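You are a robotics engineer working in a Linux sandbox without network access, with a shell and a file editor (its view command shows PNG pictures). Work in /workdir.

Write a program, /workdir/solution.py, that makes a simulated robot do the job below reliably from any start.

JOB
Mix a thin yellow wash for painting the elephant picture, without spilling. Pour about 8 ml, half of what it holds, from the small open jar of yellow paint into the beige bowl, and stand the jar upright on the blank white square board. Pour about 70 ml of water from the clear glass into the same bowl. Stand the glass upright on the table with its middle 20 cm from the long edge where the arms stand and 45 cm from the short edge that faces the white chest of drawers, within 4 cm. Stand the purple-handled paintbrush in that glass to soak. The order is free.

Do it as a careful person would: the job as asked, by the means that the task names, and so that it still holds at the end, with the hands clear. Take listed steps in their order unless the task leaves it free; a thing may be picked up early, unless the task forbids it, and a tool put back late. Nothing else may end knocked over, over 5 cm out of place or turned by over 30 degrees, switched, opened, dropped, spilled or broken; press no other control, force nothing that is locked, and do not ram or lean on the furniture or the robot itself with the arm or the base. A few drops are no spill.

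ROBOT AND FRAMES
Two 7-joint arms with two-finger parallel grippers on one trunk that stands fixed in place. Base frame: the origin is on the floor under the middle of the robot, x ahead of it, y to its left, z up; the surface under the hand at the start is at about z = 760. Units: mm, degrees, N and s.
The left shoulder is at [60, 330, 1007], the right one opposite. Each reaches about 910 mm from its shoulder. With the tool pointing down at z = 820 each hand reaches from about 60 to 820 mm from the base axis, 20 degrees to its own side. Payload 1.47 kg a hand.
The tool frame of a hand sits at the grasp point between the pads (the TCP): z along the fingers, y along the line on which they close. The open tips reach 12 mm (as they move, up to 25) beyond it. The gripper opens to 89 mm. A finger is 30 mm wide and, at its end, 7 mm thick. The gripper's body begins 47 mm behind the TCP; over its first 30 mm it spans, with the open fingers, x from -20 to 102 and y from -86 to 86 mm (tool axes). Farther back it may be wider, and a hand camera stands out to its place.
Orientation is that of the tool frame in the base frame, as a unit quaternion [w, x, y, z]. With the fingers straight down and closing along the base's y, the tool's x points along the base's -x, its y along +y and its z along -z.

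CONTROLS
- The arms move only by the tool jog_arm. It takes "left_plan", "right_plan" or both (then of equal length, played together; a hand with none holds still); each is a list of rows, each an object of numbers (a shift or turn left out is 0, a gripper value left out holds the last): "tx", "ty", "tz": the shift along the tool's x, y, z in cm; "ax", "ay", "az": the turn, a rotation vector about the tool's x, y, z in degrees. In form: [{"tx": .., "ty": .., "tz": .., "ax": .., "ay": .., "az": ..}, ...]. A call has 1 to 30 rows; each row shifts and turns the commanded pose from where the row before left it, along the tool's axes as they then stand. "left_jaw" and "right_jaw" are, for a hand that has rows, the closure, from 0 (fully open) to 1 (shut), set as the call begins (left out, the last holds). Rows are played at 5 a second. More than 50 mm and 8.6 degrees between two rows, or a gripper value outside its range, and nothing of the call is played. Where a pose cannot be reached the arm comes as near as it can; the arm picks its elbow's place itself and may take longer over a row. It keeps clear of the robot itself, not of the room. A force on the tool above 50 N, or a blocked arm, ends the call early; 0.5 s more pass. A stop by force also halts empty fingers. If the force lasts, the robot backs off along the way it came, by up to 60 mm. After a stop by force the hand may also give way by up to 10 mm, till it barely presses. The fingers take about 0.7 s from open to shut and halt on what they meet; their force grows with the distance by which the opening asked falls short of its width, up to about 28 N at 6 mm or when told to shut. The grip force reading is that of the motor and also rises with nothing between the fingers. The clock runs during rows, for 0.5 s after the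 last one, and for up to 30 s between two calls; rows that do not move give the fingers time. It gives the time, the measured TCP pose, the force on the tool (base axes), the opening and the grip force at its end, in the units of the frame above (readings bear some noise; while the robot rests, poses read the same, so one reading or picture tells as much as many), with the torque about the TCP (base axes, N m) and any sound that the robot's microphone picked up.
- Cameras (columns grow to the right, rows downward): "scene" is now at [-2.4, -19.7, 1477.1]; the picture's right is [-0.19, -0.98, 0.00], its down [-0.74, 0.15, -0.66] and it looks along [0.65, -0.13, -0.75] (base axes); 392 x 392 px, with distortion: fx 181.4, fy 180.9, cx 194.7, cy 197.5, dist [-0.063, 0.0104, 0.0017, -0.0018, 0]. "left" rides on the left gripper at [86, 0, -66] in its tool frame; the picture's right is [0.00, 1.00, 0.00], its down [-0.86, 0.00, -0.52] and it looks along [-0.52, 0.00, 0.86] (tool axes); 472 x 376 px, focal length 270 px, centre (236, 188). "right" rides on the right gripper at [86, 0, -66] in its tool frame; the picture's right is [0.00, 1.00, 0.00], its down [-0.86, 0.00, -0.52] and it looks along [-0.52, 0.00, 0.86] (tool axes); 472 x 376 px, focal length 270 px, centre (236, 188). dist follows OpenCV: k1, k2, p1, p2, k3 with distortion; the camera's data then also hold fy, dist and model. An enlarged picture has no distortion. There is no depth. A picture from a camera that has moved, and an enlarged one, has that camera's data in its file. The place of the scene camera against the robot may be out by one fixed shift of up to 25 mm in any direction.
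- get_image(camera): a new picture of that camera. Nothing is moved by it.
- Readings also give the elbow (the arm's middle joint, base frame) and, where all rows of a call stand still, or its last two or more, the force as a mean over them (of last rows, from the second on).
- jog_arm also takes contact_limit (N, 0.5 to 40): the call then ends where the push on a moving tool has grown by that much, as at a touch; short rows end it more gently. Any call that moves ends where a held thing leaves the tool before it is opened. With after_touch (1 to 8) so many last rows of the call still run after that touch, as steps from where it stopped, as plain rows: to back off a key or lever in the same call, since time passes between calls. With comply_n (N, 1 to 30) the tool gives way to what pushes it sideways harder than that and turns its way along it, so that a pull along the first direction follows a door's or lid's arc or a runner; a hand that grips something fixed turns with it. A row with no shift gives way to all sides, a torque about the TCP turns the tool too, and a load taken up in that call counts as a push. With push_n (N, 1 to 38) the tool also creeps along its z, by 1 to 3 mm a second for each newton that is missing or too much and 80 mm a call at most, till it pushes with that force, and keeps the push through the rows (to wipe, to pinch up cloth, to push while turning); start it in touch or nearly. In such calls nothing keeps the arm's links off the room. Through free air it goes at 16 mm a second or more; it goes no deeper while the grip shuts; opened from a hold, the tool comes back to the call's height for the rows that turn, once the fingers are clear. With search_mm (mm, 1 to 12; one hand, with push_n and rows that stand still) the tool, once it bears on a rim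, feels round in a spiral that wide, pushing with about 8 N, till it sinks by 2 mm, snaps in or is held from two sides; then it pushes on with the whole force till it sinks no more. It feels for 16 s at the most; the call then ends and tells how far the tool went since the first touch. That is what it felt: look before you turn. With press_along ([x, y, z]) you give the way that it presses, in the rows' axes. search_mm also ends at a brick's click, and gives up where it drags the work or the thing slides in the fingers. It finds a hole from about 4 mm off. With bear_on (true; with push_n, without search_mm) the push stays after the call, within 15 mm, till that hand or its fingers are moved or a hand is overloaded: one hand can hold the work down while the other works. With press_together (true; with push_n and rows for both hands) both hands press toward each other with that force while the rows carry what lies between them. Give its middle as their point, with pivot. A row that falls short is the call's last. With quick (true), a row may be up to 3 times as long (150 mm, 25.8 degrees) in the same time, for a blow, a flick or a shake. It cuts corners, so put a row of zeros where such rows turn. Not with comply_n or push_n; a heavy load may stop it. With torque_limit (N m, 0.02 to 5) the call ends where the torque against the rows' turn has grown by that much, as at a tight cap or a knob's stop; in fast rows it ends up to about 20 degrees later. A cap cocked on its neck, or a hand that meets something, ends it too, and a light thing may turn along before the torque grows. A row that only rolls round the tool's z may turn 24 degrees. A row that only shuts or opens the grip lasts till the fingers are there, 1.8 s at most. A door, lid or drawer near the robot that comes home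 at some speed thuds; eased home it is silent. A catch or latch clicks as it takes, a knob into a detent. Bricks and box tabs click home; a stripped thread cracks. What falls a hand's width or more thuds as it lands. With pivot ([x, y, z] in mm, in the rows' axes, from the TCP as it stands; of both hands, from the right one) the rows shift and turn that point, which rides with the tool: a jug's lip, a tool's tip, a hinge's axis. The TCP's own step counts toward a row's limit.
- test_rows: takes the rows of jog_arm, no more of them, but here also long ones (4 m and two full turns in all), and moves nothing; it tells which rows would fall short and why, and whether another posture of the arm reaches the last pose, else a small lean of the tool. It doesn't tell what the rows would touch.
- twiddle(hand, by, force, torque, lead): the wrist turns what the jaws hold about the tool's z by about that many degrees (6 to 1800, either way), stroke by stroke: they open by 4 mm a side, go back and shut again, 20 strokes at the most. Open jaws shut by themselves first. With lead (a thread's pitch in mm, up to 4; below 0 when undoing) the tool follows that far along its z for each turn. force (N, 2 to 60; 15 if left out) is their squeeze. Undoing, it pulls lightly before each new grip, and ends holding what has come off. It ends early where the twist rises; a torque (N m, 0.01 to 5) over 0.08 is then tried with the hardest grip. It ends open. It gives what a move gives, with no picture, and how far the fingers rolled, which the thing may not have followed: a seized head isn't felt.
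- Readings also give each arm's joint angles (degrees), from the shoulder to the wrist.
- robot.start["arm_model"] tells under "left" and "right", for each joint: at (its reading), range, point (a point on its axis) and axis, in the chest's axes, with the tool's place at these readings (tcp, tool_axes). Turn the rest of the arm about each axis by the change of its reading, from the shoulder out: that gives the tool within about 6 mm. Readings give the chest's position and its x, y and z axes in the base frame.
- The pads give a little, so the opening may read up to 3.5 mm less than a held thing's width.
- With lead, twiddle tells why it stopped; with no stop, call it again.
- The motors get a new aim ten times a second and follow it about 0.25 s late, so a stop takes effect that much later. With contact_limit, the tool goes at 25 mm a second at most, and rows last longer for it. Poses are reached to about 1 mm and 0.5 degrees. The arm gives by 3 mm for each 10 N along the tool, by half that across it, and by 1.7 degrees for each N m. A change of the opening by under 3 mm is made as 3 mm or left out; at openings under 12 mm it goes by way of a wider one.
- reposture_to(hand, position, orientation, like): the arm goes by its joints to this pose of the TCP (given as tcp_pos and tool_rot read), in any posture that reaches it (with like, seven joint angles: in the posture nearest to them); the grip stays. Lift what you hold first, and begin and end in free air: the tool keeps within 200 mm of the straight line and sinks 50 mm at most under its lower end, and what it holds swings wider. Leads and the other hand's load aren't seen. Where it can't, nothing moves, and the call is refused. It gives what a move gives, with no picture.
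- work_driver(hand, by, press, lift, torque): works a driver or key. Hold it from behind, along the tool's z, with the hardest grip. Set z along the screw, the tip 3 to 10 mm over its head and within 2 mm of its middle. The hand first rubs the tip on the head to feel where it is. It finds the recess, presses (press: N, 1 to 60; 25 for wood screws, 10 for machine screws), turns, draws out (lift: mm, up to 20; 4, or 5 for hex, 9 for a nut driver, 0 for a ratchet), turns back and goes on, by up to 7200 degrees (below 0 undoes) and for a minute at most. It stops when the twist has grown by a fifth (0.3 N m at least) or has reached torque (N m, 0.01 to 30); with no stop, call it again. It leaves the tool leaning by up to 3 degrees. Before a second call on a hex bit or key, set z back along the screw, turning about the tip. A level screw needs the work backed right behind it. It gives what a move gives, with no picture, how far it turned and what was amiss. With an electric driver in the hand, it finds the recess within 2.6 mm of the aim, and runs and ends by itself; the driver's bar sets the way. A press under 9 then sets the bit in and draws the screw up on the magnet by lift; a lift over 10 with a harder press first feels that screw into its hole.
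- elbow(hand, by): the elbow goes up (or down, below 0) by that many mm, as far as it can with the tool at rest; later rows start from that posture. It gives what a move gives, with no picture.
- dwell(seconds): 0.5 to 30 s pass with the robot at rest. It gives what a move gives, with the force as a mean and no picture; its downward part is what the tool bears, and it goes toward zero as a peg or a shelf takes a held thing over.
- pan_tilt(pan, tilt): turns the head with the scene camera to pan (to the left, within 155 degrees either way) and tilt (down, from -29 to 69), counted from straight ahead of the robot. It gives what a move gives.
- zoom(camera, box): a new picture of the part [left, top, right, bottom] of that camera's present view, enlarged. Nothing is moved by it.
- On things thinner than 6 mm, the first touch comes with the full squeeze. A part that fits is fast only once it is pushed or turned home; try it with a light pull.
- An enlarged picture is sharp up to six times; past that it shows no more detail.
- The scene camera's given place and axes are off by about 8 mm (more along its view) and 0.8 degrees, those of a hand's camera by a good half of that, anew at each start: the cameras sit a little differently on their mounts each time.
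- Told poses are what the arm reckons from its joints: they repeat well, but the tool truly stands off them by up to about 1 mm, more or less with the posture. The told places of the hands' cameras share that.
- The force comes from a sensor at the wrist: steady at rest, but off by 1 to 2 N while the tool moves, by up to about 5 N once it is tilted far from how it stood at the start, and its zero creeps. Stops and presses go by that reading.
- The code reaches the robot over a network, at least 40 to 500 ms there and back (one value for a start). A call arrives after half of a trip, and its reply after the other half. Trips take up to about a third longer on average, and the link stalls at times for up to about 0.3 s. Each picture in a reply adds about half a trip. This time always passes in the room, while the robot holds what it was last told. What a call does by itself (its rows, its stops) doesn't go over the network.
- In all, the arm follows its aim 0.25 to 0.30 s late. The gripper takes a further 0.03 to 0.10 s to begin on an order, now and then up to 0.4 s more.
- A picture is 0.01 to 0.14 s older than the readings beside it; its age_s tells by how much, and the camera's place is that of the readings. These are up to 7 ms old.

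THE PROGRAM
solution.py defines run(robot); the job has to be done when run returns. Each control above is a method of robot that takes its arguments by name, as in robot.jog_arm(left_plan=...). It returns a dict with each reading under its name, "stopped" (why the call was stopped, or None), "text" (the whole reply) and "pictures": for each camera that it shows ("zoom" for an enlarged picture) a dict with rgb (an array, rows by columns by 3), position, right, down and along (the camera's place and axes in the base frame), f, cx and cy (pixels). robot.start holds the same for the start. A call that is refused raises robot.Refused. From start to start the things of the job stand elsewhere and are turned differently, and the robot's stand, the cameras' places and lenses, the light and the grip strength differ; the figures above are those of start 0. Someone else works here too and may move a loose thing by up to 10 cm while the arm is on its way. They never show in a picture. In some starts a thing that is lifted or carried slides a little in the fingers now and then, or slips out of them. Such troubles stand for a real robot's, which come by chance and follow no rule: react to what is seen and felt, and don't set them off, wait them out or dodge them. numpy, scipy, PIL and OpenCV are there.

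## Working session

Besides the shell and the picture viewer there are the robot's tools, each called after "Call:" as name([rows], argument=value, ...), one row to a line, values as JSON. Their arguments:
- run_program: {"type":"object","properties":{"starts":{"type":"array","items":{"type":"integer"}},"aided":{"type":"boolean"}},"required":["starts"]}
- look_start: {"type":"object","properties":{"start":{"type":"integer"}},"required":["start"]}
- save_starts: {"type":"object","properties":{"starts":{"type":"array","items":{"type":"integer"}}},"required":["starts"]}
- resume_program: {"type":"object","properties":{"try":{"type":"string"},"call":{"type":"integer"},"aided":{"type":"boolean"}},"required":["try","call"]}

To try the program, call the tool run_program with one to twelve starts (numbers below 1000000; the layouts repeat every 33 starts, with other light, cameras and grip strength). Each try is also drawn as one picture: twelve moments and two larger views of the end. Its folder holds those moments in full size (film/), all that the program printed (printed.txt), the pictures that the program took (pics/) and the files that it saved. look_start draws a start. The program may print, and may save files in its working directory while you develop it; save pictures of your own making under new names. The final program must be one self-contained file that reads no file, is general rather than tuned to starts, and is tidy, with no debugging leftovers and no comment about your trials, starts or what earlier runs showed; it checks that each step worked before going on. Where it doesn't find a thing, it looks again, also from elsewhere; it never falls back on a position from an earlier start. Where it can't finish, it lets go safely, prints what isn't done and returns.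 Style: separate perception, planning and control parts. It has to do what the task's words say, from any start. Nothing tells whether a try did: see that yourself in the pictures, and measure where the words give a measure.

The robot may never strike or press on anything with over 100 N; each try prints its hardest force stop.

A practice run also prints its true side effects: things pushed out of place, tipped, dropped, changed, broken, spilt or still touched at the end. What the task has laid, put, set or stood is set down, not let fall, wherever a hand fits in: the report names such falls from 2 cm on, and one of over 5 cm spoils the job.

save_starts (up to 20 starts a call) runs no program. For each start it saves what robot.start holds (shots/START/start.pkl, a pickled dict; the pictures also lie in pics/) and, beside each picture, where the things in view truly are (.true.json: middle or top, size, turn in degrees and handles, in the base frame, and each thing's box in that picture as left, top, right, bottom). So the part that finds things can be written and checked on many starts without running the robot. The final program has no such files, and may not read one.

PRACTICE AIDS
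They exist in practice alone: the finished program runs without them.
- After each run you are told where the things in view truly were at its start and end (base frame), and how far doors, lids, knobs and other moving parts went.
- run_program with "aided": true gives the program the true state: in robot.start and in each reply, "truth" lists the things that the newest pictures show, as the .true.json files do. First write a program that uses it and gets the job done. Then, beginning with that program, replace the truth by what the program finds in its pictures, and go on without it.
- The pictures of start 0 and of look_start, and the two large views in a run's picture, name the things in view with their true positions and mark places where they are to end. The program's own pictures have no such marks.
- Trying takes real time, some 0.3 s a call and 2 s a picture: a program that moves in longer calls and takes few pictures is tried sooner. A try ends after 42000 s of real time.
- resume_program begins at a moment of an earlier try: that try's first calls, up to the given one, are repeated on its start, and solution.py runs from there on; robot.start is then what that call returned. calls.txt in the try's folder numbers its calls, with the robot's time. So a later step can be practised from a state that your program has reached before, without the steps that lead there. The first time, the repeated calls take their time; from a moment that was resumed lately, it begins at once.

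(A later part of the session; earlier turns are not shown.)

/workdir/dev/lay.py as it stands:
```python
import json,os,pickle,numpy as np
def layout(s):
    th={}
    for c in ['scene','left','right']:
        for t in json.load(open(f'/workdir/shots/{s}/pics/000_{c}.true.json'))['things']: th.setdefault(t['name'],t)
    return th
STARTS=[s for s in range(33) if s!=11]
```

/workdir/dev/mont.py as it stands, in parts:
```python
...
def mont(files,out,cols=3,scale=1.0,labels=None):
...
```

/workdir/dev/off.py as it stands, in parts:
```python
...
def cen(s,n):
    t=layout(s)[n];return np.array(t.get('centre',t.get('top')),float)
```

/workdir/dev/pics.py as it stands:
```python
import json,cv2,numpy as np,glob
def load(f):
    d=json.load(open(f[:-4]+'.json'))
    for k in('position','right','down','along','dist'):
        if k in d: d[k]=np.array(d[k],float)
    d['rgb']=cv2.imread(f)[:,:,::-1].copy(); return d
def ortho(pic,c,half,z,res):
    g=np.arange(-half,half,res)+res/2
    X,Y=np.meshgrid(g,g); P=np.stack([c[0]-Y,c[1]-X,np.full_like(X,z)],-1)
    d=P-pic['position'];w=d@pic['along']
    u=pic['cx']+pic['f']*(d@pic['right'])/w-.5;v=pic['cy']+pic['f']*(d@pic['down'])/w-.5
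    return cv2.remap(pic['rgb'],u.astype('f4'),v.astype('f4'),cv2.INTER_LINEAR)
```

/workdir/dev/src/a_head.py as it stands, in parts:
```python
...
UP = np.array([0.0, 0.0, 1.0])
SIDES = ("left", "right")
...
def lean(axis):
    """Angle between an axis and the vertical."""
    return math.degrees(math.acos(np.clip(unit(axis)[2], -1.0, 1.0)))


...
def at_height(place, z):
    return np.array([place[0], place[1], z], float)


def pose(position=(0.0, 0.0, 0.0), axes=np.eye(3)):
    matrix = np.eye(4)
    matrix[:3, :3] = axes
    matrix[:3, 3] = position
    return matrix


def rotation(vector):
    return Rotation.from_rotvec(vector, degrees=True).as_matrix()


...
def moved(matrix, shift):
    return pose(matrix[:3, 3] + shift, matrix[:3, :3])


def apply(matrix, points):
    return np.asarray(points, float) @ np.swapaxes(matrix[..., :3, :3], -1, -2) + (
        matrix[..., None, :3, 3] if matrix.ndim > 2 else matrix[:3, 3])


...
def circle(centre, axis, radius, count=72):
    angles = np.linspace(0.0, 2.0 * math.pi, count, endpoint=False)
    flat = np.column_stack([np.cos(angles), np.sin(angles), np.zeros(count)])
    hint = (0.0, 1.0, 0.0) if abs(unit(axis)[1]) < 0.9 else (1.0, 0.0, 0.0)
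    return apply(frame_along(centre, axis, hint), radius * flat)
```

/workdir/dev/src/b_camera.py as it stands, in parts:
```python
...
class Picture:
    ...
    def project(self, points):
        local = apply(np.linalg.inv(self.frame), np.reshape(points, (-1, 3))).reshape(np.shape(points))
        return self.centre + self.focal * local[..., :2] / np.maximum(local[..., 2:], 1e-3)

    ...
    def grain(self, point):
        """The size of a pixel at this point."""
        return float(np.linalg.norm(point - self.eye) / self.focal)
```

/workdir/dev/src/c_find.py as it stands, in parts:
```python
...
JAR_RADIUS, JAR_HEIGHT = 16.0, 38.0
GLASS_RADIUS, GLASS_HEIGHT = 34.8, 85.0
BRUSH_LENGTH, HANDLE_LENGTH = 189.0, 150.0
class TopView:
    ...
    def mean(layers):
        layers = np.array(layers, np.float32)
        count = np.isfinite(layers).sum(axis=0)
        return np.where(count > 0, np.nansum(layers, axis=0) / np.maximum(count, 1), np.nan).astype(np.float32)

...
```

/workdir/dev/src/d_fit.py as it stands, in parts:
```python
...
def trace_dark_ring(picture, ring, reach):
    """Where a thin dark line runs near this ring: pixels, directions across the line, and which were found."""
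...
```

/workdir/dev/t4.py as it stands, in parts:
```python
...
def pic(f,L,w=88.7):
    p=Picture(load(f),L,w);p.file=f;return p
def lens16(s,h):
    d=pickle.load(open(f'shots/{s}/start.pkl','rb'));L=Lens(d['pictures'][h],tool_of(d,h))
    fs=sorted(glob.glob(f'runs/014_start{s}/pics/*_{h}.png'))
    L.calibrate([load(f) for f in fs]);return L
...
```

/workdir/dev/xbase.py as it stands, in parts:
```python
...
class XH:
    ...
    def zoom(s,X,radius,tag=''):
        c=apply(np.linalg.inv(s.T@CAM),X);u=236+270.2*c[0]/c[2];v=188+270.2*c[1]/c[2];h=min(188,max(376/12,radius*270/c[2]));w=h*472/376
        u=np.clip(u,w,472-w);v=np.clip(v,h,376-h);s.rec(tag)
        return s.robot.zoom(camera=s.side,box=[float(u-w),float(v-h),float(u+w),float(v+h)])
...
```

```bash
cd /workdir; cat dev/src/kin.py dev/xbase.py dev/off.py dev/t4.py
```

```text
class Kinematics:
    """One arm's joints, worked out for many postures at once."""

    TURN_WEIGHT = 300.0

    def __init__(self, model, chest):
        self.zero = np.array(model["at"], float)
        self.low, self.high = np.array(model["range"], float).T
        self.points = apply(chest, model["point"])
        self.axes = unit(model["axis"]) @ chest[:3, :3].T
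        self.tool = chest @ pose(model["tcp"], np.array(model["tool_axes"]).T)
        self.skews = np.array([np.cross(np.eye(3), axis) for axis in self.axes])
        self.shoulder = self.points[0]

    def forward(self, joints):
        """Tool poses, and a point on and the axis of each joint."""
        angles = np.radians(joints - self.zero)[..., None, None]
        turns = np.eye(3) + np.sin(angles) * self.skews + (1 - np.cos(angles)) * (self.skews @ self.skews)
        chain = np.tile(np.eye(4), (len(joints), 1, 1))
        points, axes = np.empty((2, len(joints), 7, 3))
        for i, point in enumerate(self.points):
            points[:, i] = chain[:, :3, :3] @ point + chain[:, :3, 3]
            axes[:, i] = chain[:, :3, :3] @ self.axes[i]
            chain[:, :3, :3] = chain[:, :3, :3] @ turns[:, i]
            chain[:, :3, 3] = points[:, i] - chain[:, :3, :3] @ point
        return chain @ self.tool, points, axes

    def step(self, joints, goals, free=np.ones(7)):
        """Joints after the smallest change toward the goals, and how far off they were before."""
        tools, points, axes = self.forward(joints)
        turn = np.radians(rotation_vector(goals[:, :3, :3] @ np.swapaxes(tools[:, :3, :3], 1, 2)))
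        error = np.hstack([goals[:, :3, 3] - tools[:, :3, 3], turn * self.TURN_WEIGHT])
        columns = np.dstack([np.cross(axes, tools[:, None, :3, 3] - points), axes * self.TURN_WEIGHT])
        columns *= free[:, None]
        normal = np.swapaxes(columns, 1, 2) @ columns + 25.0 * np.eye(6)
        change = np.degrees(columns @ np.linalg.solve(normal, error[..., None]))[..., 0]
        change /= np.maximum(1.0, np.abs(change).max(axis=1, keepdims=True) / 15.0)
        return np.clip(joints + change, self.low + 1.0, self.high - 1.0), np.linalg.norm(error, axis=1)

    def postures(self, goals, swings=(0.0,)):
        """Distinct elbow-up postures that reach the goals, and the index of the goal of each."""
        seeds = [[0.0, 20.0, swing, 100.0, twist, 55.0, -twist] for swing in swings for twist in (0, -90, 90)]
        index = np.repeat(np.arange(len(goals)), len(seeds))
        joints = np.tile(seeds, (len(goals), 1))
        reach = goals[index, :3, 3] - 200.0 * goals[index, :3, 2] - self.shoulder
        joints[:, 0] = np.degrees(np.arctan2(reach[:, 1], reach[:, 0])) * np.sign(self.axes[0, 2])
        for _ in range(35):
            joints, error = self.step(joints, goals[index], free=np.array([1, 1, 0, 1, 1, 1, 1.0]))
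        good = error < 0.5
        _, first = np.unique(np.column_stack([index, np.round(joints / 5.0)])[good], axis=0, return_index=True)
        return joints[good][first], index[good][first]

    def strain(self, joints):
        """Zero for an easy posture, about one at a joint limit or a singular posture."""
        room = np.minimum(joints - self.low, self.high - joints).min(axis=1)
        swing = np.abs(np.sin(np.radians(joints[:, 1])) * np.sin(np.radians(joints[:, 2])))
        return (np.maximum(0.0, 1.0 - (room - 3.0) / 22.0) ** 2
                + np.maximum(0.0, 1.0 - (joints[:, 3] - 30.0) / 20.0) ** 2
                + 0.5 * np.maximum(0.0, 1.0 - np.abs(joints[:, 5]) / 30.0) ** 2
                + 0.3 * swing ** 2)

    def follow(self, joints, routes):
        """Plays straight legs through the routes' poses; gives the postures on the way and a cost."""
        start = self.forward(joints)[0]
        track, worst, travel = [joints], self.strain(joints), np.zeros(len(joints))
        for goal in np.swapaxes(routes, 0, 1):
            length, angle = gap(start, goal)
            count = int(max(length.max() / 25.0, angle.max() / 5.0)) + 1
            for goals in between(start, goal, np.arange(1, count + 1) / count):
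                for _ in range(3):
                    joints, error = self.step(joints, goals)
                stride = np.abs(joints - track[-1]).max(axis=1)
                haste = np.maximum(0.0, stride / 12.0 - 1.0)
                worst = np.maximum(worst, np.where(error > 5.0, np.inf, self.strain(joints) + haste))
                travel += stride
                track.append(joints)
            start = goal
        return np.swapaxes(track, 0, 1), 3.0 * worst + travel / 500.0

import json
np.set_printoptions(precision=1,suppress=True,linewidth=200)
class XH:
    def __init__(s,robot,side):
        s.robot=robot;s.side=side;st=robot.start
        r=st if side+'_tcp_pos' in st else robot.dwell(seconds=.5)
        s.kin=Kinematics(st['arm_model'][side],pose(r['chest position'],np.array(r['chest axes']).T));s.take(r);s.log=[]
    def take(s,r):
        h=s.side;s.r=r;q=r[h+'_tool_rot'];s.T=pose(r[h+'_tcp_pos'],Rotation.from_quat([*q[1:],q[0]]).as_matrix())
        s.q=np.array(r[h+'_joint angles']);s.w=r[h+'_gripper_width'];s.F=np.array(r.get(h+'_mean force',r[h+'_force']))
        if r.get('stopped'): print('STOP',r['stopped'])
        return r
    def glide(s,goals,v=100,w=25,**k):
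        if isinstance(goals,np.ndarray) and goals.ndim==2: goals=[goals]
        W=[s.T]+list(goals);dur=[max(gap(a,b)[0]/v,gap(a,b)[1]/w,1e-3) for a,b in zip(W,W[1:])];t=np.r_[0,np.cumsum(dur)]
        n=max(2,int(np.ceil(t[-1]*5*1.57)));calls=-(-n//30);n=-(-n//calls)
        for c in range(calls):
            P=[]
            for u in (c+(1-np.cos(np.pi*np.arange(1,n+1)/n))/2)/calls*t[-1]:
                i=min(len(dur)-1,np.searchsorted(t,u,'right')-1);P.append(between(W[i],W[i+1],[(u-t[i])/dur[i]])[0])
            rows=[]
            for a,b in zip([s.T]+P,P):
                d=np.linalg.inv(a)@b;rows.append(dict(zip(['tx','ty','tz','ax','ay','az'],map(float,[*d[:3,3]/10,*rotation_vector(d[:3,:3])]))))
            r=s.take(s.robot.jog_arm(**{s.side+'_plan':rows},**k))
            if r['stopped']: return r['stopped']
        e=gap(s.T,W[-1])
        if e[0]>2 or e[1]>1: print('short',e,s.q)
    def jaw(s,width,n=6): return s.take(s.robot.jog_arm(**{s.side+'_plan':[{'tx':0.}]*n,s.side+'_jaw':float(np.clip(1-width/89,0,1))}))
    def jump(s,T,q=None):
        if q is None:
            Q,_=s.kin.postures(T[None],(0,-30,30));q=Q[np.argmin(s.kin.strain(Q)+abs(Q[:,2])/300+abs(Q[:,4])/500)]
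        r=Rotation.from_matrix(T[:3,:3]).as_quat()
        s.take(s.robot.reposture_to(hand=s.side,position=T[:3,3].tolist(),orientation=[float(r[3]),*map(float,r[:3])],like=list(map(float,q))))
    def rec(s,tag): s.log.append(dict(tag=tag,T=s.T.tolist(),q=s.q.tolist(),w=s.w))
    def shot(s,tag=''): s.rec(tag);return s.robot.get_image(camera=s.side)
    def zoom(s,X,radius,tag=''):
        c=apply(np.linalg.inv(s.T@CAM),X);u=236+270.2*c[0]/c[2];v=188+270.2*c[1]/c[2];h=min(188,max(376/12,radius*270/c[2]));w=h*472/376
        u=np.clip(u,w,472-w);v=np.clip(v,h,376-h);s.rec(tag)
        return s.robot.zoom(camera=s.side,box=[float(u-w),float(v-h),float(u+w),float(v+h)])
    def weigh(s,t=1.5): s.take(s.robot.dwell(seconds=t));return s.F[2]
CAM=pose((86,0,-65.5),unit([[0,1,0],[-.856,0,-.517],[-.517,0,.856]]).T)
def look(X,yaw,el,dist,up=8):
    R=hand_pose((0,0,0),yaw,el-31.1+up);c=np.array(X,float)-dist*tilted((0,0,0),yaw,el)[:3,0]
    return moved(R,c-R[:3,:3]@CAM[:3,3])
def truth(r):
    T={}
    for t in r['truth']: T.setdefault(t['name'],t)
    return T
def plan_vessel(k,top,depth,back,r,bowl,dest,pitches,tilts,dys=(-45,-30,-15,0,15,30,45)):
    az=bearing(top-k.shoulder);opts=[(az+dy,p) for dy in dys for p in pitches]
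    G=np.array([hand_pose(top-depth*UP-back*heading(y),y,p) for y,p in opts]);H=G.copy();H[:,2,3]+=100
    q,i=k.postures(H,(-35,0,35))
    tr,c=k.follow(q,np.stack([G[i],H[i]],1));o=np.argsort(c)[:40];o=o[np.isfinite(c[o])]
    R=[];Q=[];M=[]
    for j in o:
        y0,p=opts[i[j]];hold=np.linalg.inv(tilted(top,y0))@G[i[j]]
        for y in bearing(bowl-k.shoulder)+np.arange(-120,121,20):
            if abs(y-y0)>170: continue
            P=[tilted(at_height(bowl,760+h)-10*heading(y),y,t)@pose((-r,0,0))@hold for t,h in tilts]
            R.append(P+P[-2::-1]);Q.append(tr[j,-1]);M.append((c[j],y0,p,y,hold,q[j],G[i[j]]))
    tr,c=k.follow(np.array(Q),np.array(R));c=c+[m[0]*.5 for m in M];o=np.argsort(c)[:12];o=o[np.isfinite(c[o])]
    R=[];Q=[];M2=[]
    for j in o:
        for y in M[j][3]+np.arange(-140,141,20):
            D=tilted(at_height(dest,top[2]),y)@M[j][4];R.append([moved(D,60*UP),D,moved(D,60*UP)]);Q.append(tr[j,-1]);M2.append((c[j],j,y))
    t2,c2=k.follow(np.array(Q),np.array(R));c2=c2+[m[0] for m in M2];b=c2.argmin();m=M[M2[b][1]]
    return dict(G=m[6],q=m[5],hold=m[4],y0=m[1],p=m[2],pour=m[3],set=M2[b][2])
import sys,glob,json,pickle,time,os
sys.path.insert(0,'/workdir/dev')
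from lay import layout,STARTS
from pics import load
from mont import mont
for f in sorted(glob.glob('/workdir/dev/src/[a-d]_*.py')): exec(compile(open(f).read(),f,'exec'))
np.set_printoptions(precision=2,suppress=True,linewidth=200)
def tool_of(d,h):
    q=d[h+'_tool_rot'];return pose(d[h+'_tcp_pos'],Rotation.from_quat([*q[1:],q[0]]).as_matrix())
def lenses(s,run=None):
    d=pickle.load(open(f'/workdir/shots/{s}/start.pkl','rb'));L={}
    for h in SIDES:
        L[h]=Lens(d['pictures'][h],tool_of(d,h));fs=[f for r in('018','014') for f in sorted(glob.glob(f'/workdir/runs/{r}_start{s}/pics/*_{h}.png'))[1:(10 if r=='018' else 4)]]
        L[h].calibrate([load(f) for f in fs[:9]])
    return L
def survey(s):
    L=lenses(s);fs=sorted(glob.glob(f'/workdir/runs/018_start{s}/pics/*.png'))[3:]
    P=[Picture(load(f),L['right' if 'right' in f else 'left'],88.7) for f in fs]
    for p,f in zip(P,fs): p.file=f
    return P
S18=[0,9,14,16,18,21,29,30,31,32]
def cen(s,n):
    t=layout(s)[n];return np.array(t.get('centre',t.get('top')),float)
exec(open('/workdir/dev/off.py').read())
def draw(p,g,d=None):
    im=cv2.imread(p.file)
    R=[circle(g[:3,3],g[:3,2],GLASS_RADIUS,40),circle(g[:3,3]-GLASS_DEPTH*g[:3,2],g[:3,2],GLASS_FLOOR_RADIUS,30)]
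    if d: R.append(circle(g[:3,3]-d*g[:3,2],UP,glass_inner_radius(d),30))
    for r,c in zip(R,[(0,0,255),(0,200,0),(255,0,0)]):
        for u in p.project(r): cv2.circle(im,tuple(np.round(u*16).astype(int)),16,c,-1,cv2.LINE_AA,4)
    return im
def pic(f,L,w=88.7):
    p=Picture(load(f),L,w);p.file=f;return p
def lens16(s,h):
    d=pickle.load(open(f'shots/{s}/start.pkl','rb'));L=Lens(d['pictures'][h],tool_of(d,h))
    fs=sorted(glob.glob(f'runs/014_start{s}/pics/*_{h}.png'))
    L.calibrate([load(f) for f in fs]);return L
if __name__=='__main__':
  V=[];D=[]
  for s in [0,1,2,3,4,14,16,18]:
    L=lens16(s,'right');z=sorted(glob.glob(f'runs/014_start{s}/pics/*zoom.png'))[:2];P=[pic(f,L) for f in z]
    c=at_height(cen(s,'rinsing glass'),845);t=time.time()
    g,seen=fit_glass(P,pose(c+[2,-2,0]),np.array([6,6,4,8,8.]))
    dep=np.arange(5,76,.25);sc=[water_scores([p],g,dep) for p in P];d=dep[np.sum(sc,0).argmax()]
    print(s,g[:3,3]-c,'lean %.1f seen %.2f'%(lean(g[:3,2]),seen),[(dep[x.argmax()],round(x.max(),3)) for x in sc],round(time.time()-t,2))
    V+=[draw(p,g,d) for p in P];D.append((P,g,d))
  mont(V[:4]+V[-4:],'dev/v.png',4,0.85)
  # free fit of the ring sizes
  for P,g,d in D[:7]:
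    x=np.array([0,0,0,0,0,GLASS_RADIUS,GLASS_FLOOR_RADIUS,GLASS_DEPTH])
    def rg(x):
        G=g@pose(x[:3],rotation([*x[3:5],0]));return [apply(G,circle((0,0,0),UP,x[5])),apply(G,circle((0,0,-x[7]),UP,x[6]))]
    for it in range(3):
        T=[(p,k,*trace_dark_ring(p,rg(x)[k],2.5)) for p in P for k in(0,1)]
        x=least_squares(lambda x:np.concatenate([np.sum((p.project(rg(x)[k])-e)*n,1)[f] for p,k,e,n,f in T]+[x[2:3]/3]),x,loss='cauchy').x
    G=g@pose(x[:3],rotation([*x[3:5],0]));best=[]
    for dd in np.arange(20,45,.25):
        for r in np.arange(28,34,.1):
            best.append((sum(np.nan_to_num(np.clip(p.at(p.redness,circle(G[:3,3]-dd*UP,UP,r+.6))-p.at(p.redness,circle(G[:3,3]-dd*UP,UP,r-.6)),-.1,.1)).mean() for p in P),dd,r))
    print(G[:3,3],x[5:],np.array(max(best)))
```

```bash
cd /workdir; cat dev/e11.py; echo ------; cat dev/e12.py; echo ------; cat dev/e13.py; echo -----; cat dev/t3.py; cat dev/lay.py dev/pics.py dev/mont.py
```

```text
PAR={792:(10,8,5,62),867:(10,25,5,62),804:(0,15,5,62),873:(20,15,5,62),775:(10,40,3,64),865:(-10,25,5,62)}
def lip_height(t,s):
    b=math.radians(90-t-4.7);back=min(85.3*math.cos(b),s+63);return max(47+back*math.tan(b),8+85.3*math.sin(b))
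def rows_of(h,P):
    rows=[]
    for a,b in zip([h.T]+P,P):
        d=np.linalg.inv(a)@b;rows.append(dict(zip(['tx','ty','tz','ax','ay','az'],map(float,[*d[:3,3]/10,*rotation_vector(d[:3,:3])]))))
    return rows
def run(robot):
    L=XH(robot,'left');R=XH(robot,'right');T=truth(robot.start);json.dump(robot.start['truth'],open('truth.json','w'))
    C=lambda n:np.array(T[n].get('centre',T[n].get('top')),float)
    top=at_height(C('rinsing glass'),845);bowl=C('bead bowl');goal=C('craft table top')-[210,300,0]
    s,w,dw,end=PAR[int(top[0])]
    P=plan_vessel(R.kin,top,20,0,35,bowl,goal,(30,35,40,45,50),[(0,150),(40,105),(72,80)])
    L.jump(look(bowl+20*UP,-90,45,430))
    G=P['G'];R.jump(look(top-25*UP,P['y0']-20,50,300));R.zoom(top-25*UP,65,'side');R.jump(moved(G,200*UP),P['q']);R.glide(moved(G,90*UP));R.zoom(top-20*UP,70,'hover')
    t=truth(R.shot('hover'))
    if apart(t['rinsing glass']['centre'],top)>3: print('MOVED',top,t['rinsing glass']['centre']);return
    R.glide(G,v=50)
    f0=R.weigh();R.jaw(0,8)
    if R.glide(moved(G,70*UP),v=50): return
    W=R.weigh()-f0;R.shot('lifted')
    y=P['pour']
    def PP(t,c=bowl): return tilted(at_height(c,760+lip_height(t,s))+s*heading(y),y,t)@pose((-35,0,0))@P['hold']
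    if R.glide(moved(PP(0),10*UP)): return
    f0=R.weigh();R.shot('staged');L.zoom(bowl+50*UP,100,'staged')
    R.glide([PP(a) for a in np.linspace(0,35,8)[1:]],w=15)
    up=np.linspace(35,end,int(np.ceil((end-35)/w*5))+1)[1:];seq=[*up,*[end]*dw,*np.linspace(end,30,6)[1:]]
    R.take(robot.jog_arm(right_plan=rows_of(R,[PP(a) for a in seq])))
    R.glide([PP(a) for a in np.linspace(30,0,8)[1:]],w=20);print(s,w,dw,end,'weight %.2f poured %.2f'%(W,R.weigh()-f0),P['p']);R.shot('after');L.zoom(bowl+50*UP,100,'after')
    D=tilted(at_height(goal,845),P['set'])@P['hold'];R.glide(moved(D,60*UP));R.shot('away');L.jump(look(bowl,-80,80,330));L.zoom(bowl,150,'table')
    L.jump(look(bowl+20*UP,-90,45,500))
    c=goal+[-40,-120,0];R.glide(PP(20,c));R.glide([PP(a,c) for a in np.linspace(20,80,8)[1:]]+[moved(PP(80,c),0*UP)@np.linalg.inv(P['hold'])@tilted((0,0,0),0,25)@P['hold']],w=25);R.weigh(3)
    json.dump(dict(left=L.log,right=R.log),open('log.json','w'))
------
def run(robot):
    L=XH(robot,'left');R=XH(robot,'right')
    gl=np.array([409,-147,845.]);c=np.array([568,46,767.]);d=unit(heading(45)+[0,0,math.tan(math.radians(4))])
    R.glide(moved(R.T,120*UP));R.jump(look(gl,100,40,420))
    tip=c+94.5*d;g=c-42*d
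    B=frame_along(tip,-d,np.cross(UP,d))
    L.jump(look(c,-40,88,240,0));L.zoom(c,85,'brush');L.zoom(tip-20*d,30,'tip');L.zoom(c-80*d,30,'end')
    G=hand_pose(at_height(g,786),-135,90)
    L.jump(moved(G,150*UP));L.shot('hi');L.jaw(22);L.glide(moved(G,40*UP));L.shot('hover');L.glide(moved(G,8*UP),v=40)
    print(L.glide(moved(G,-6*UP),v=6,contact_limit=3),L.T[:3,3],L.F,L.w);L.glide(moved(L.T,1.2*UP));L.shot('down');L.jaw(0);print(L.T[:3,3],L.F,L.w,L.r['left_grip_force']);L.shot('shut')
    if B[:3,1]@L.T[:3,1]<0: B=frame_along(tip,-d,-np.cross(UP,d))
    hold=np.linalg.inv(B)@L.T;print(np.linalg.inv(hold))
    L.glide(moved(L.T,100*UP),v=50);L.shot('lifted')
    best=[]
    for y in range(-180,180,20):
        def BP(p): return frame_along(p,tilted((0,0,0),y,31)[:3,2],-tilted((0,0,0),y)[:3,1])@hold
        rt=[BP(gl+50*UP),BP(gl+8*UP),BP(at_height(gl,770)-18*heading(y))]
        tr,cost=L.kin.follow(L.q[None],np.array([rt]));best.append((cost[0],y,rt))
    best.sort(key=lambda b:b[0]);print([(round(b[0],1),b[1]) for b in best[:6]]);rt=best[0][2]
    L.glide(rt[0],w=30);R.zoom(gl+50*UP,130,'above');L.shot('above');L.glide(rt[1],v=40);L.glide(rt[2],v=30);print(L.F,L.T[:3,2]);R.zoom(gl,110,'in');L.shot('in')
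    L.jaw(30);R.zoom(gl,110,'open');L.glide(moved(L.T,-70*L.T[:3,2]),v=50);robot.dwell(seconds=3);R.zoom(gl,110,'away');L.shot('away')
    json.dump(dict(left=L.log,right=R.log),open('log.json','w'))
------
def over(x,y,tilt): 
    R=hand_pose((0,0,0),0,58.9-tilt);return moved(R,np.array([x,y,1220.])-R[:3,:3]@CAM[:3,3])
def run(robot):
    L=XH(robot,'left');R=XH(robot,'right');T=truth(robot.start)
    L.jump(over(330,380,0));R.jump(over(330,-620,0));R.shot('corner');TT=dict(T)
    for H,st in((L,[(330,380,0),(660,380,8),(660,40,8)]),(R,[(330,-300,0),(660,-300,8),(330,40,0)])):
        for x,y,t in st:
            for dx,dy in((0,70),(0,0),(-70,0)):
                H.glide(over(x+dx,y+dy-35,t),v=240);TT.update(truth(H.shot('survey')))
        H.glide(over(400,450 if H is L else -450,0),v=240)
    json.dump(TT,open('truth.json','w'));C=lambda n:np.array(TT[n].get('centre',TT[n].get('top')),float)
    jar=C('paint jar');az=bearing(jar-L.kin.shoulder);far=apart(jar,L.kin.shoulder)>760
    G=hand_pose(at_height(jar,793),az+(15 if far else 45),35 if far else 45)
    L.jump(moved(G,200*UP));L.glide(moved(G,100*UP));L.shot('jarhover');L.zoom(jar+10*UP,35,'jarzoom');L.glide(moved(G,200*UP))
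    b=C('flat paintbrush');L.jump(look(b,bearing(b-L.kin.shoulder),85,260,0));L.shot('brush')
    b=C('blank board');L.jump(hand_pose(at_height(b,880),bearing(b-L.kin.shoulder)+90,45));L.shot('board')
    json.dump(dict(left=L.log,right=R.log),open('log.json','w'))
-----
exec(open('/workdir/dev/off.py').read())
V=[]
for s in S18:
    P=survey(s);T=cen(s,'craft table top');t=time.time()
    R=[raised_points([P[i+1],P[i],P[i+2]]) for i in range(1,19,3)];pts=np.vstack([r[0] for r in R]);col=np.vstack([r[1] for r in R]);t1=time.time()-t
    pickle.dump((pts,col),open(f'dev/cloud{s}.pkl','wb'))
    c=find_table_corner(P[:19],(450,-450));t2=time.time()-t
    e=lambda a,n:None if a is None else (a-cen(s,n))[:2].round(1)
    Q=P[2:19:3]
    b=find_bowl(Q,(600,50),520);t3=time.time()-t;bd=find_board(Q,(600,50),450);t4=time.time()-t
    print(s,len(pts),'corner',None if c is None else ((c[:2,3]-T[:2]+[410,750]).round(1),round(bearing(c[:3,0]),2)),'bowl',e(b,'bead bowl'),'board',e(bd,'blank board'),'jar',e(find_jar(pts,col),'paint jar'),np.diff([0,t1,t2,t3,t4]))
    v=TopView(np.array([620,50,760.]),500,2.);im=np.nan_to_num(v.mean(v.colours(Q))[...,0]);im=np.repeat(np.clip(np.exp(im)-12,0,255).astype('u1')[...,None],3,2)
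    o=np.argsort(pts[:,2]);ij=np.round((pts[o,:2]-[120,-450])/2).astype(int).clip(0,500);im[ij[:,0],ij[:,1]]=cv2.applyColorMap(((pts[o,2]-760)*1.6).clip(0,255).astype('u1')[:,None],cv2.COLORMAP_JET)[:,0]
    V.append(im[::-1,::-1].copy())
mont(V[:6],'dev/v.png',3,1,[str(s) for s in S18])
import json,os,pickle,numpy as np
def layout(s):
    th={}
    for c in ['scene','left','right']:
        for t in json.load(open(f'/workdir/shots/{s}/pics/000_{c}.true.json'))['things']: th.setdefault(t['name'],t)
    return th
STARTS=[s for s in range(33) if s!=11]
import json,cv2,numpy as np,glob
def load(f):
    d=json.load(open(f[:-4]+'.json'))
    for k in('position','right','down','along','dist'):
        if k in d: d[k]=np.array(d[k],float)
    d['rgb']=cv2.imread(f)[:,:,::-1].copy(); return d
def ortho(pic,c,half,z,res):
    g=np.arange(-half,half,res)+res/2
    X,Y=np.meshgrid(g,g); P=np.stack([c[0]-Y,c[1]-X,np.full_like(X,z)],-1)
    d=P-pic['position'];w=d@pic['along']
    u=pic['cx']+pic['f']*(d@pic['right'])/w-.5;v=pic['cy']+pic['f']*(d@pic['down'])/w-.5
    return cv2.remap(pic['rgb'],u.astype('f4'),v.astype('f4'),cv2.INTER_LINEAR)
import sys,cv2,numpy as np,os
def mont(files,out,cols=3,scale=1.0,labels=None):
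    ims=[]
    for i,f in enumerate(files):
        im=cv2.imread(f) if isinstance(f,str) else f
        if scale!=1: im=cv2.resize(im,None,fx=scale,fy=scale,interpolation=cv2.INTER_CUBIC if scale>1 else cv2.INTER_AREA)
        else: im=im.copy()
        lab=labels[i] if labels else (os.path.basename(f)[:-4] if isinstance(f,str) else str(i))
        cv2.putText(im,lab,(4,14),0,0.45,(0,0,255),1,cv2.LINE_AA)
        ims.append(im)
    H=max(i.shape[0] for i in ims); W=max(i.shape[1] for i in ims)
    rows=(len(ims)+cols-1)//cols
    M=np.zeros((rows*H,cols*W,3),np.uint8)
    for k,im in enumerate(ims):
        r,c=divmod(k,cols); M[r*H:r*H+im.shape[0],c*W:c*W+im.shape[1]]=im
    cv2.imwrite(out,M)
if __name__=='__main__':
    mont(sys.argv[4:],sys.argv[1],int(sys.argv[2]),float(sys.argv[3]))
```

View /workdir/dev/v.png

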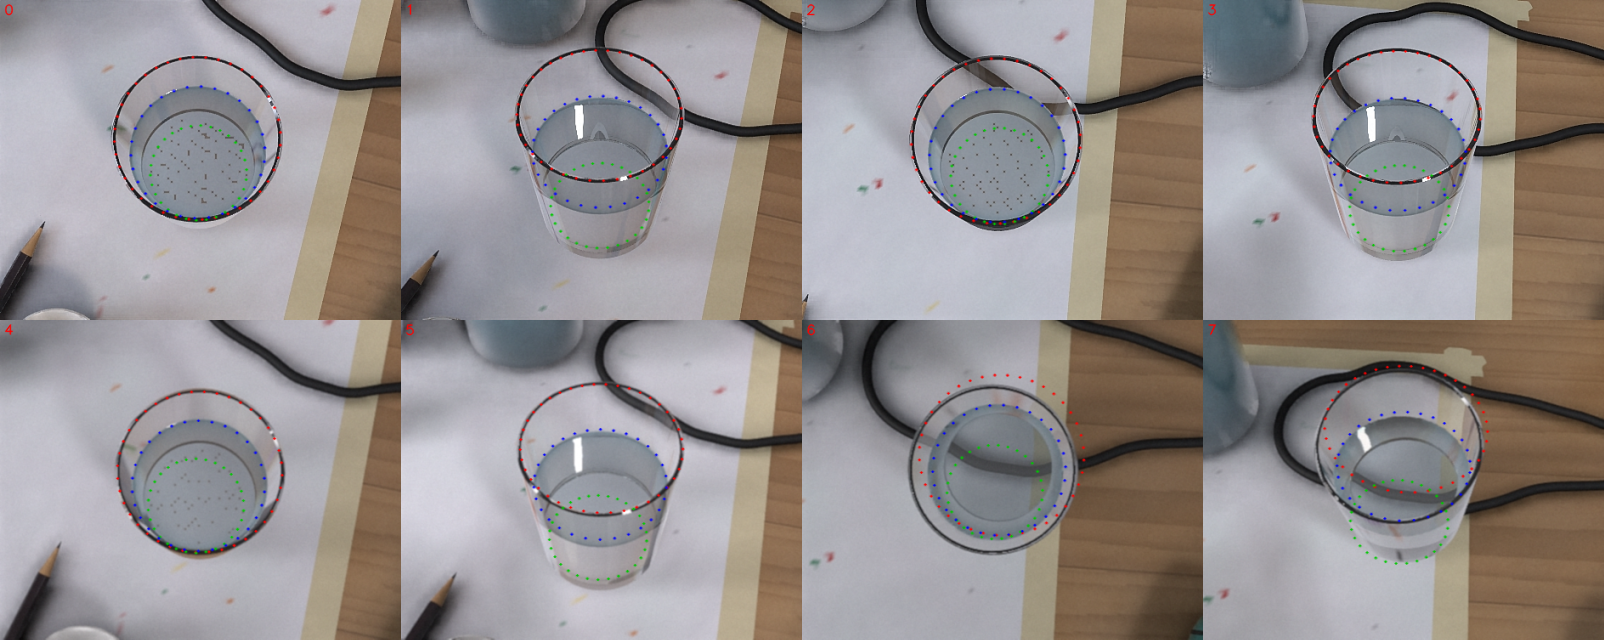

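View /workdir/start0/pics/000_scene.png

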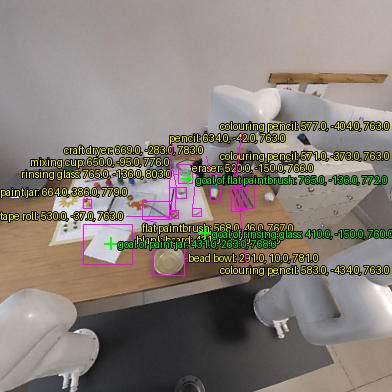

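```bash
cd /workdir; cat > dev/t5.py <<'E'
src=open('/workdir/dev/t4.py').read().split("if __name__")[0];exec(src)
V=[]
for s in [0,1,2,3,4,14,16]:
    L=lens16(s,'right');z=sorted(glob.glob(f'runs/014_start{s}/pics/*zoom.png'))[:2];P=[pic(f,L) for f in z]
    c=at_height(cen(s,'rinsing glass'),845)
    x=np.array([0,0,0,34.5,29.5,78.]);g=pose(c)
    def rg(x):
        G=g@pose(x[:3]);return [apply(G,circle((0,0,0),UP,x[3])),apply(G,circle((0,0,-x[5]),UP,x[4]))]
    for it,r in enumerate((4,4,2.5,1.5,1.5)):
        T=[(p,k,*trace_dark_ring(p,rg(x)[k],r)) for p in P for k in(0,1)]
        x=least_squares(lambda x:np.concatenate([np.sum((p.project(rg(x)[k])-e)*n,1)[f] for p,k,e,n,f in T]+[x[2:3]/3]),x,loss='cauchy').x
    G=g@pose(x[:3]);best=[]
    for dd in np.arange(20,45,.25):
        for r in np.arange(28,34,.1):
            best.append((sum(np.nan_to_num(np.clip(p.at(p.redness,circle(G[:3,3]-dd*UP,UP,r+.6))-p.at(p.redness,circle(G[:3,3]-dd*UP,UP,r-.6)),-.1,.1)).mean() for p in P),dd,r))
    print(s,x,np.array(max(best)),layout(s)['rinsing glass'].get('size'))
    for p in P:
        im=cv2.imread(p.file)
        for r,col in zip(rg(x)+[circle(G[:3,3]-max(best)[1]*UP,UP,max(best)[2])],[(0,0,255),(0,200,0),(255,0,0)]):
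            for u in p.project(r[::3]): cv2.circle(im,tuple(np.round(u*16).astype(int)),12,col,-1,cv2.LINE_AA,4)
        V.append(im[40:340,86:386])
mont(V[:4],'dev/v.png',4,1.4)
E
python3 dev/t5.py
```

```text
0 [-0.96 -0.79 -0.91 34.62 28.9  61.1 ] [ 0.15 30.25 31.5 ] [72.0, 70.0, 85.0]
1 [-0.83  1.92  0.43 34.52 31.85 72.94] [ 0.14 30.   31.4 ] [72.0, 70.0, 85.0]
2 [ 2.11  1.88 -1.4  34.94 33.42 76.18] [ 0.13 30.25 31.9 ] [72.0, 70.0, 85.0]
3 [ 2.6  -0.07 -0.99 34.96 32.49 72.74] [ 0.13 29.75 31.9 ] [72.0, 70.0, 85.0]
4 [-0.81  2.21 -0.3  34.48 32.34 73.88] [ 0.15 31.25 31.9 ] [72.0, 70.0, 85.0]
14 [ 0.21  0.45 -0.   34.54 32.51 73.18] [ 0.14 29.75 31.5 ] [72.0, 70.0, 85.0]
16 [ 0.6   1.16 -2.48 35.   31.65 70.23] [ 0.12 31.25 32.3 ] [72.0, 70.0, 85.0]
```

View /workdir/dev/v.png

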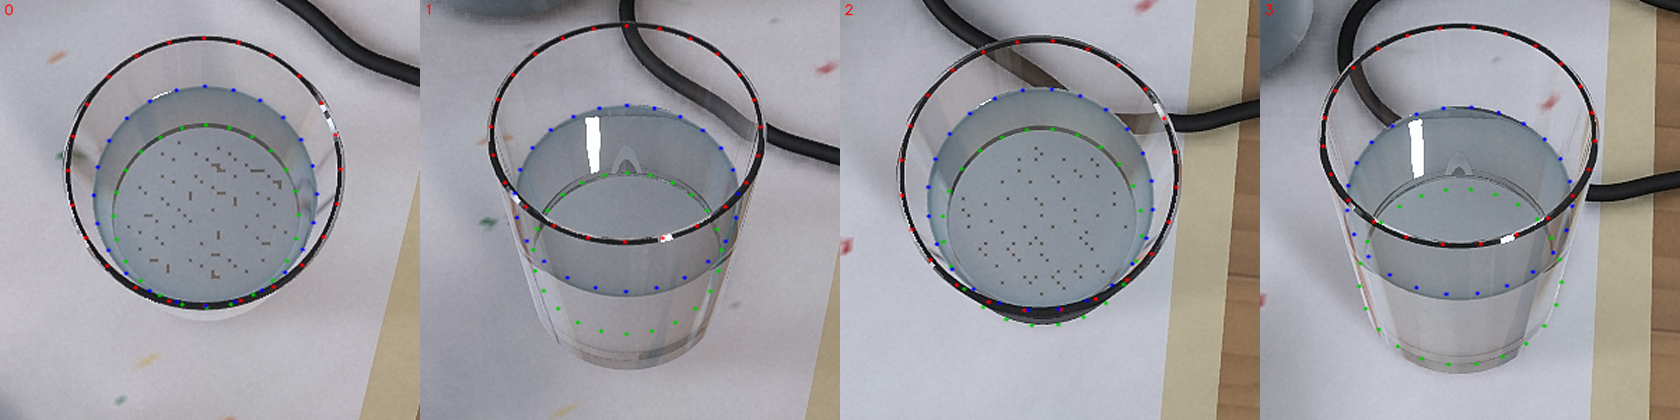

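```bash
cd /workdir; ls runs/016_start2/pics/*.png; python3 dev/mont.py dev/v.png 4 0.85 $(ls runs/016_start2/pics/*.png | tail -n +4 | head -12)
```

```text
runs/016_start2/pics/000_left.png
runs/016_start2/pics/000_right.png
runs/016_start2/pics/000_scene.png
runs/016_start2/pics/004_zoom.png
runs/016_start2/pics/007_zoom.png
runs/016_start2/pics/008_right.png
runs/016_start2/pics/017_right.png
runs/016_start2/pics/023_right.png
runs/016_start2/pics/024_zoom.png
runs/016_start2/pics/031_right.png
runs/016_start2/pics/032_zoom.png
runs/016_start2/pics/035_right.png
runs/016_start2/pics/037_zoom.png
```

View /workdir/dev/v.png

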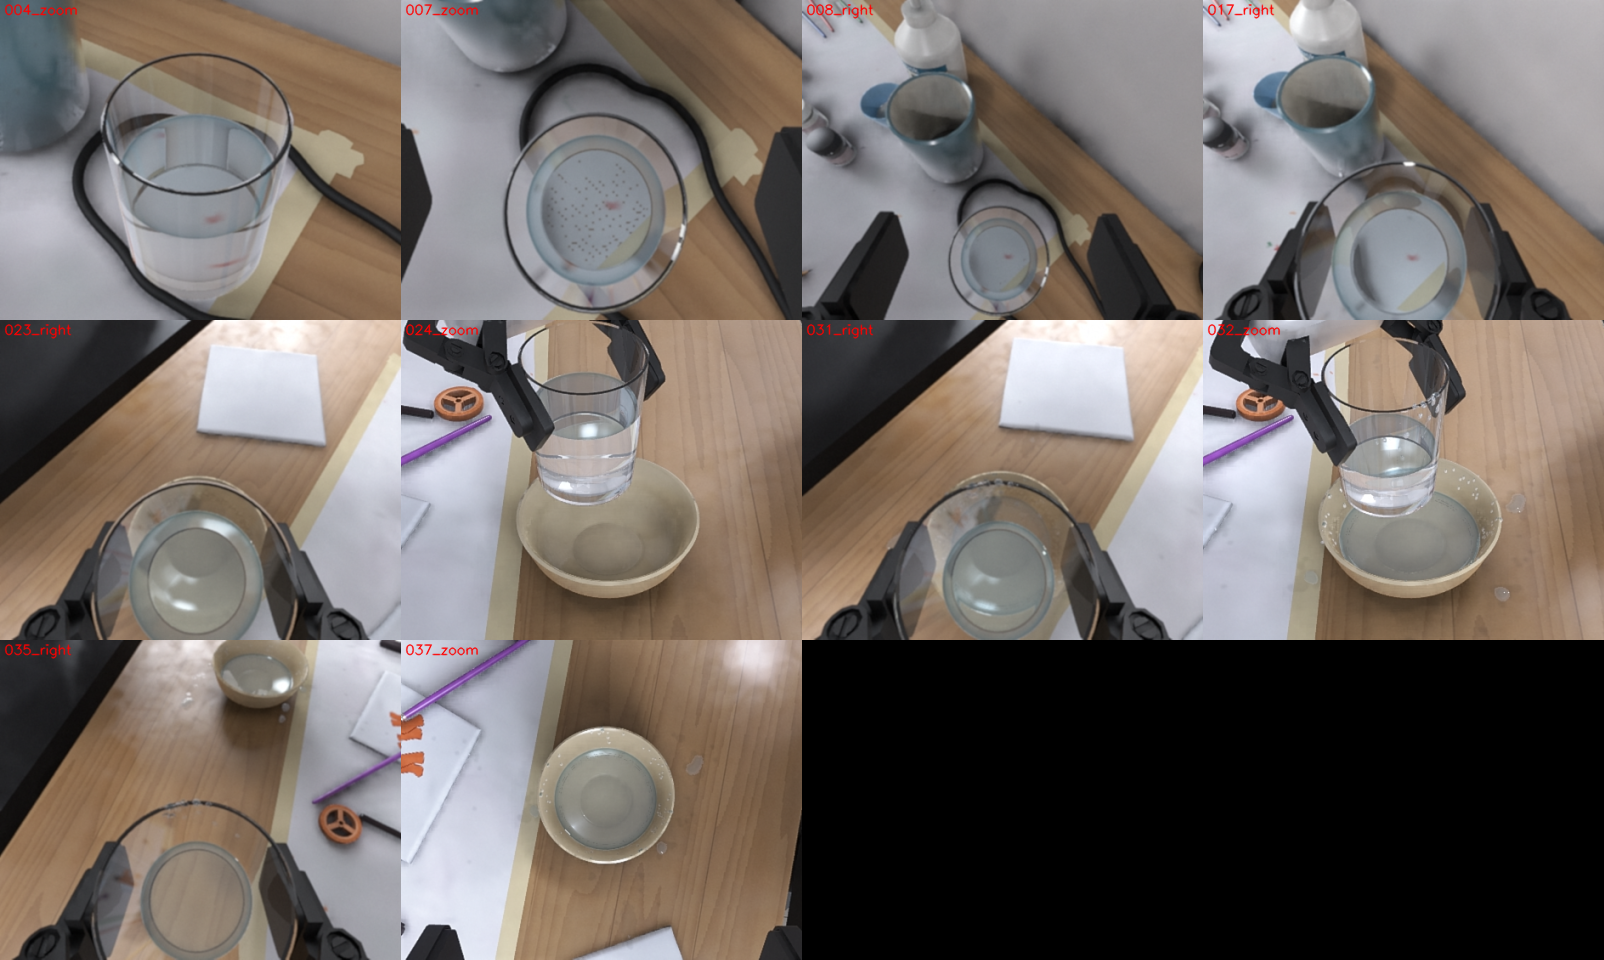

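```bash
cd /workdir; sed -i 's/GLASS_RADIUS, GLASS_HEIGHT = 34.8, 85.0/GLASS_RADIUS, GLASS_HEIGHT = 34.6, 85.0/' dev/src/c_find.py
cat > dev/t5.py <<'E'
src=open('/workdir/dev/t4.py').read().split("if __name__")[0];exec(src)
def fit_rim(pictures, guess, leeway, reach=6.0):
    ring = circle(np.zeros(3), UP, GLASS_RADIUS)
    def frame_for(change):
        return guess @ pose(change[:3], rotation([*change[3:], 0.0]))
    def distances(change, picture, pixels, across, found):
        points = apply(frame_for(change), ring)
        return np.sum((picture.project(points) - pixels) * across, axis=1)[found] * picture.grain(points.mean(axis=0))
    change = np.zeros(5)
    for span in (reach, reach, reach / 2.0, 2.0, 1.5):
        traces = [(picture, *trace_dark_ring(picture, apply(frame_for(change), ring), span)) for picture in pictures]
        change = least_squares(lambda trial: np.concatenate([distances(trial, *trace) * 4.0 / span for trace in traces] + [trial / leeway]), change, loss="cauchy").x
    seen = [np.sum(np.abs(distances(change, *trace)) < 0.7) / len(ring) for trace in traces]
    return frame_for(change), np.array(seen)
V=[]
for s in [1,2,3,4]:
    L={h:lens16(s,h) for h in SIDES};fs=sorted(glob.glob(f'runs/016_start{s}/pics/*.png'))[3:]
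    log=json.load(open(f'runs/016_start{s}/log.json'));c=at_height(cen(s,'rinsing glass'),845)
    hov=np.array([l['T'] for l in log['right'] if l['tag']=='hover'][0]);hold=np.linalg.inv(moved(hov,-90*UP))@pose(c)
    for tag,P in (('table',[pic(fs[0],L['right']),pic(fs[1],L['right'])]),('staged',[pic(fs[4],L['right'],70.5),pic(fs[5],L['left'])]),('after',[pic(fs[6],L['right'],70.5),pic(fs[7],L['left'])])):
        g0=pose(c) if tag=='table' else P[0].tool@hold
        g,seen=fit_rim(P,g0,np.array([6,6,4,8,8.]))
        out=[]
        D=np.arange(20,70,.25);Rr=np.arange(25,34,.1);flat=circle((0,0,0),UP,1.)
        S=[]
        for p in P:
            red=cv2.GaussianBlur(p.redness,(5,5),1.)
            pts=lambda dr:(g[:3,3]-D[:,None]*g[:3,2])[:,None,None]+(Rr+dr)[None,:,None,None]*flat
            S.append(np.nan_to_num(np.clip(p.at(red,pts(.8))-p.at(red,pts(-.8)),-.05,.05)).mean(-1))
        for x in S+[sum(S)]:
            i,j=np.unravel_index(x.argmax(),x.shape);out.append((D[i],Rr[j],x.max()*10))
        print(s,tag,(np.linalg.inv(g0)@g)[:3,3],'lean %.1f'%lean(g[:3,2]),seen,np.array(out).ravel())
        for p in P:
            im=cv2.imread(p.file)
            for r,col in zip([apply(g,circle((0,0,0),UP,34.6)),circle(g[:3,3]-out[2][0]*g[:3,2],UP,out[2][1])],[(0,0,255),(255,0,0)]):
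                for u in p.project(r[::2]): cv2.circle(im,tuple(np.round(u*16).astype(int)),16,col,-1,cv2.LINE_AA,4)
            if tag!='table':V.append(im)
mont(V[:8],'dev/v.png',4,.85)
E
python3 dev/t5.py
```

```text
1 table [-0.24  0.92 -1.15] lean 0.8 [0.97 0.96] [31.75 32.8   0.37 20.   29.8   0.5  32.   32.7   0.86]
1 staged [-0.33  0.53  5.76] lean 0.4 [0.21 0.75] [38.5  33.9   0.17 31.   32.1   0.3  31.   32.2   0.47]
1 after [-0.29  0.46  5.9 ] lean 3.6 [0.22 0.72] [63.   33.9   0.32 46.5  31.1   0.31 46.5  31.2   0.54]
2 table [0.85 1.82 1.03] lean 1.6 [0.94 0.82] [32.25 32.8   0.35 20.   29.9   0.5  32.25 32.3   0.79]
2 staged [-0.67 -0.2  -0.33] lean 1.8 [0.31 0.67] [20.   28.4   0.31 30.25 32.2   0.33 30.25 32.    0.56]
2 after [-0.51 -0.14  0.03] lean 0.8 [0.29 0.61] [25.5  25.    0.43 48.75 30.9   0.31 48.75 30.6   0.68]
3 table [1.39 0.34 0.62] lean 1.9 [0.94 0.71] [32.25 32.8   0.37 20.   29.6   0.5  32.25 32.4   0.76]
3 staged [-2.29  5.41 -2.32] lean 1.3 [0.1  0.65] [20.   32.5   0.1  30.5  32.3   0.3  30.5  32.1   0.31]
3 after [-2.41  5.48 -2.33] lean 2.7 [0.08 0.54] [37.   31.    0.18 49.75 32.3   0.29 51.   33.6   0.42]
4 table [-0.64  2.26 -1.54] lean 1.1 [1.   0.96] [32.   33.1   0.36 20.   29.7   0.5  32.5  32.3   0.79]
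4 staged [-0.03  2.02  2.15] lean 0.5 [0.19 0.71] [20.   28.5   0.23 31.25 32.4   0.3  31.   31.9   0.51]
4 after [0.13 2.05 2.43] lean 0.9 [0.18 0.79] [26.5  25.    0.33 50.25 30.7   0.25 50.   31.    0.54]
```

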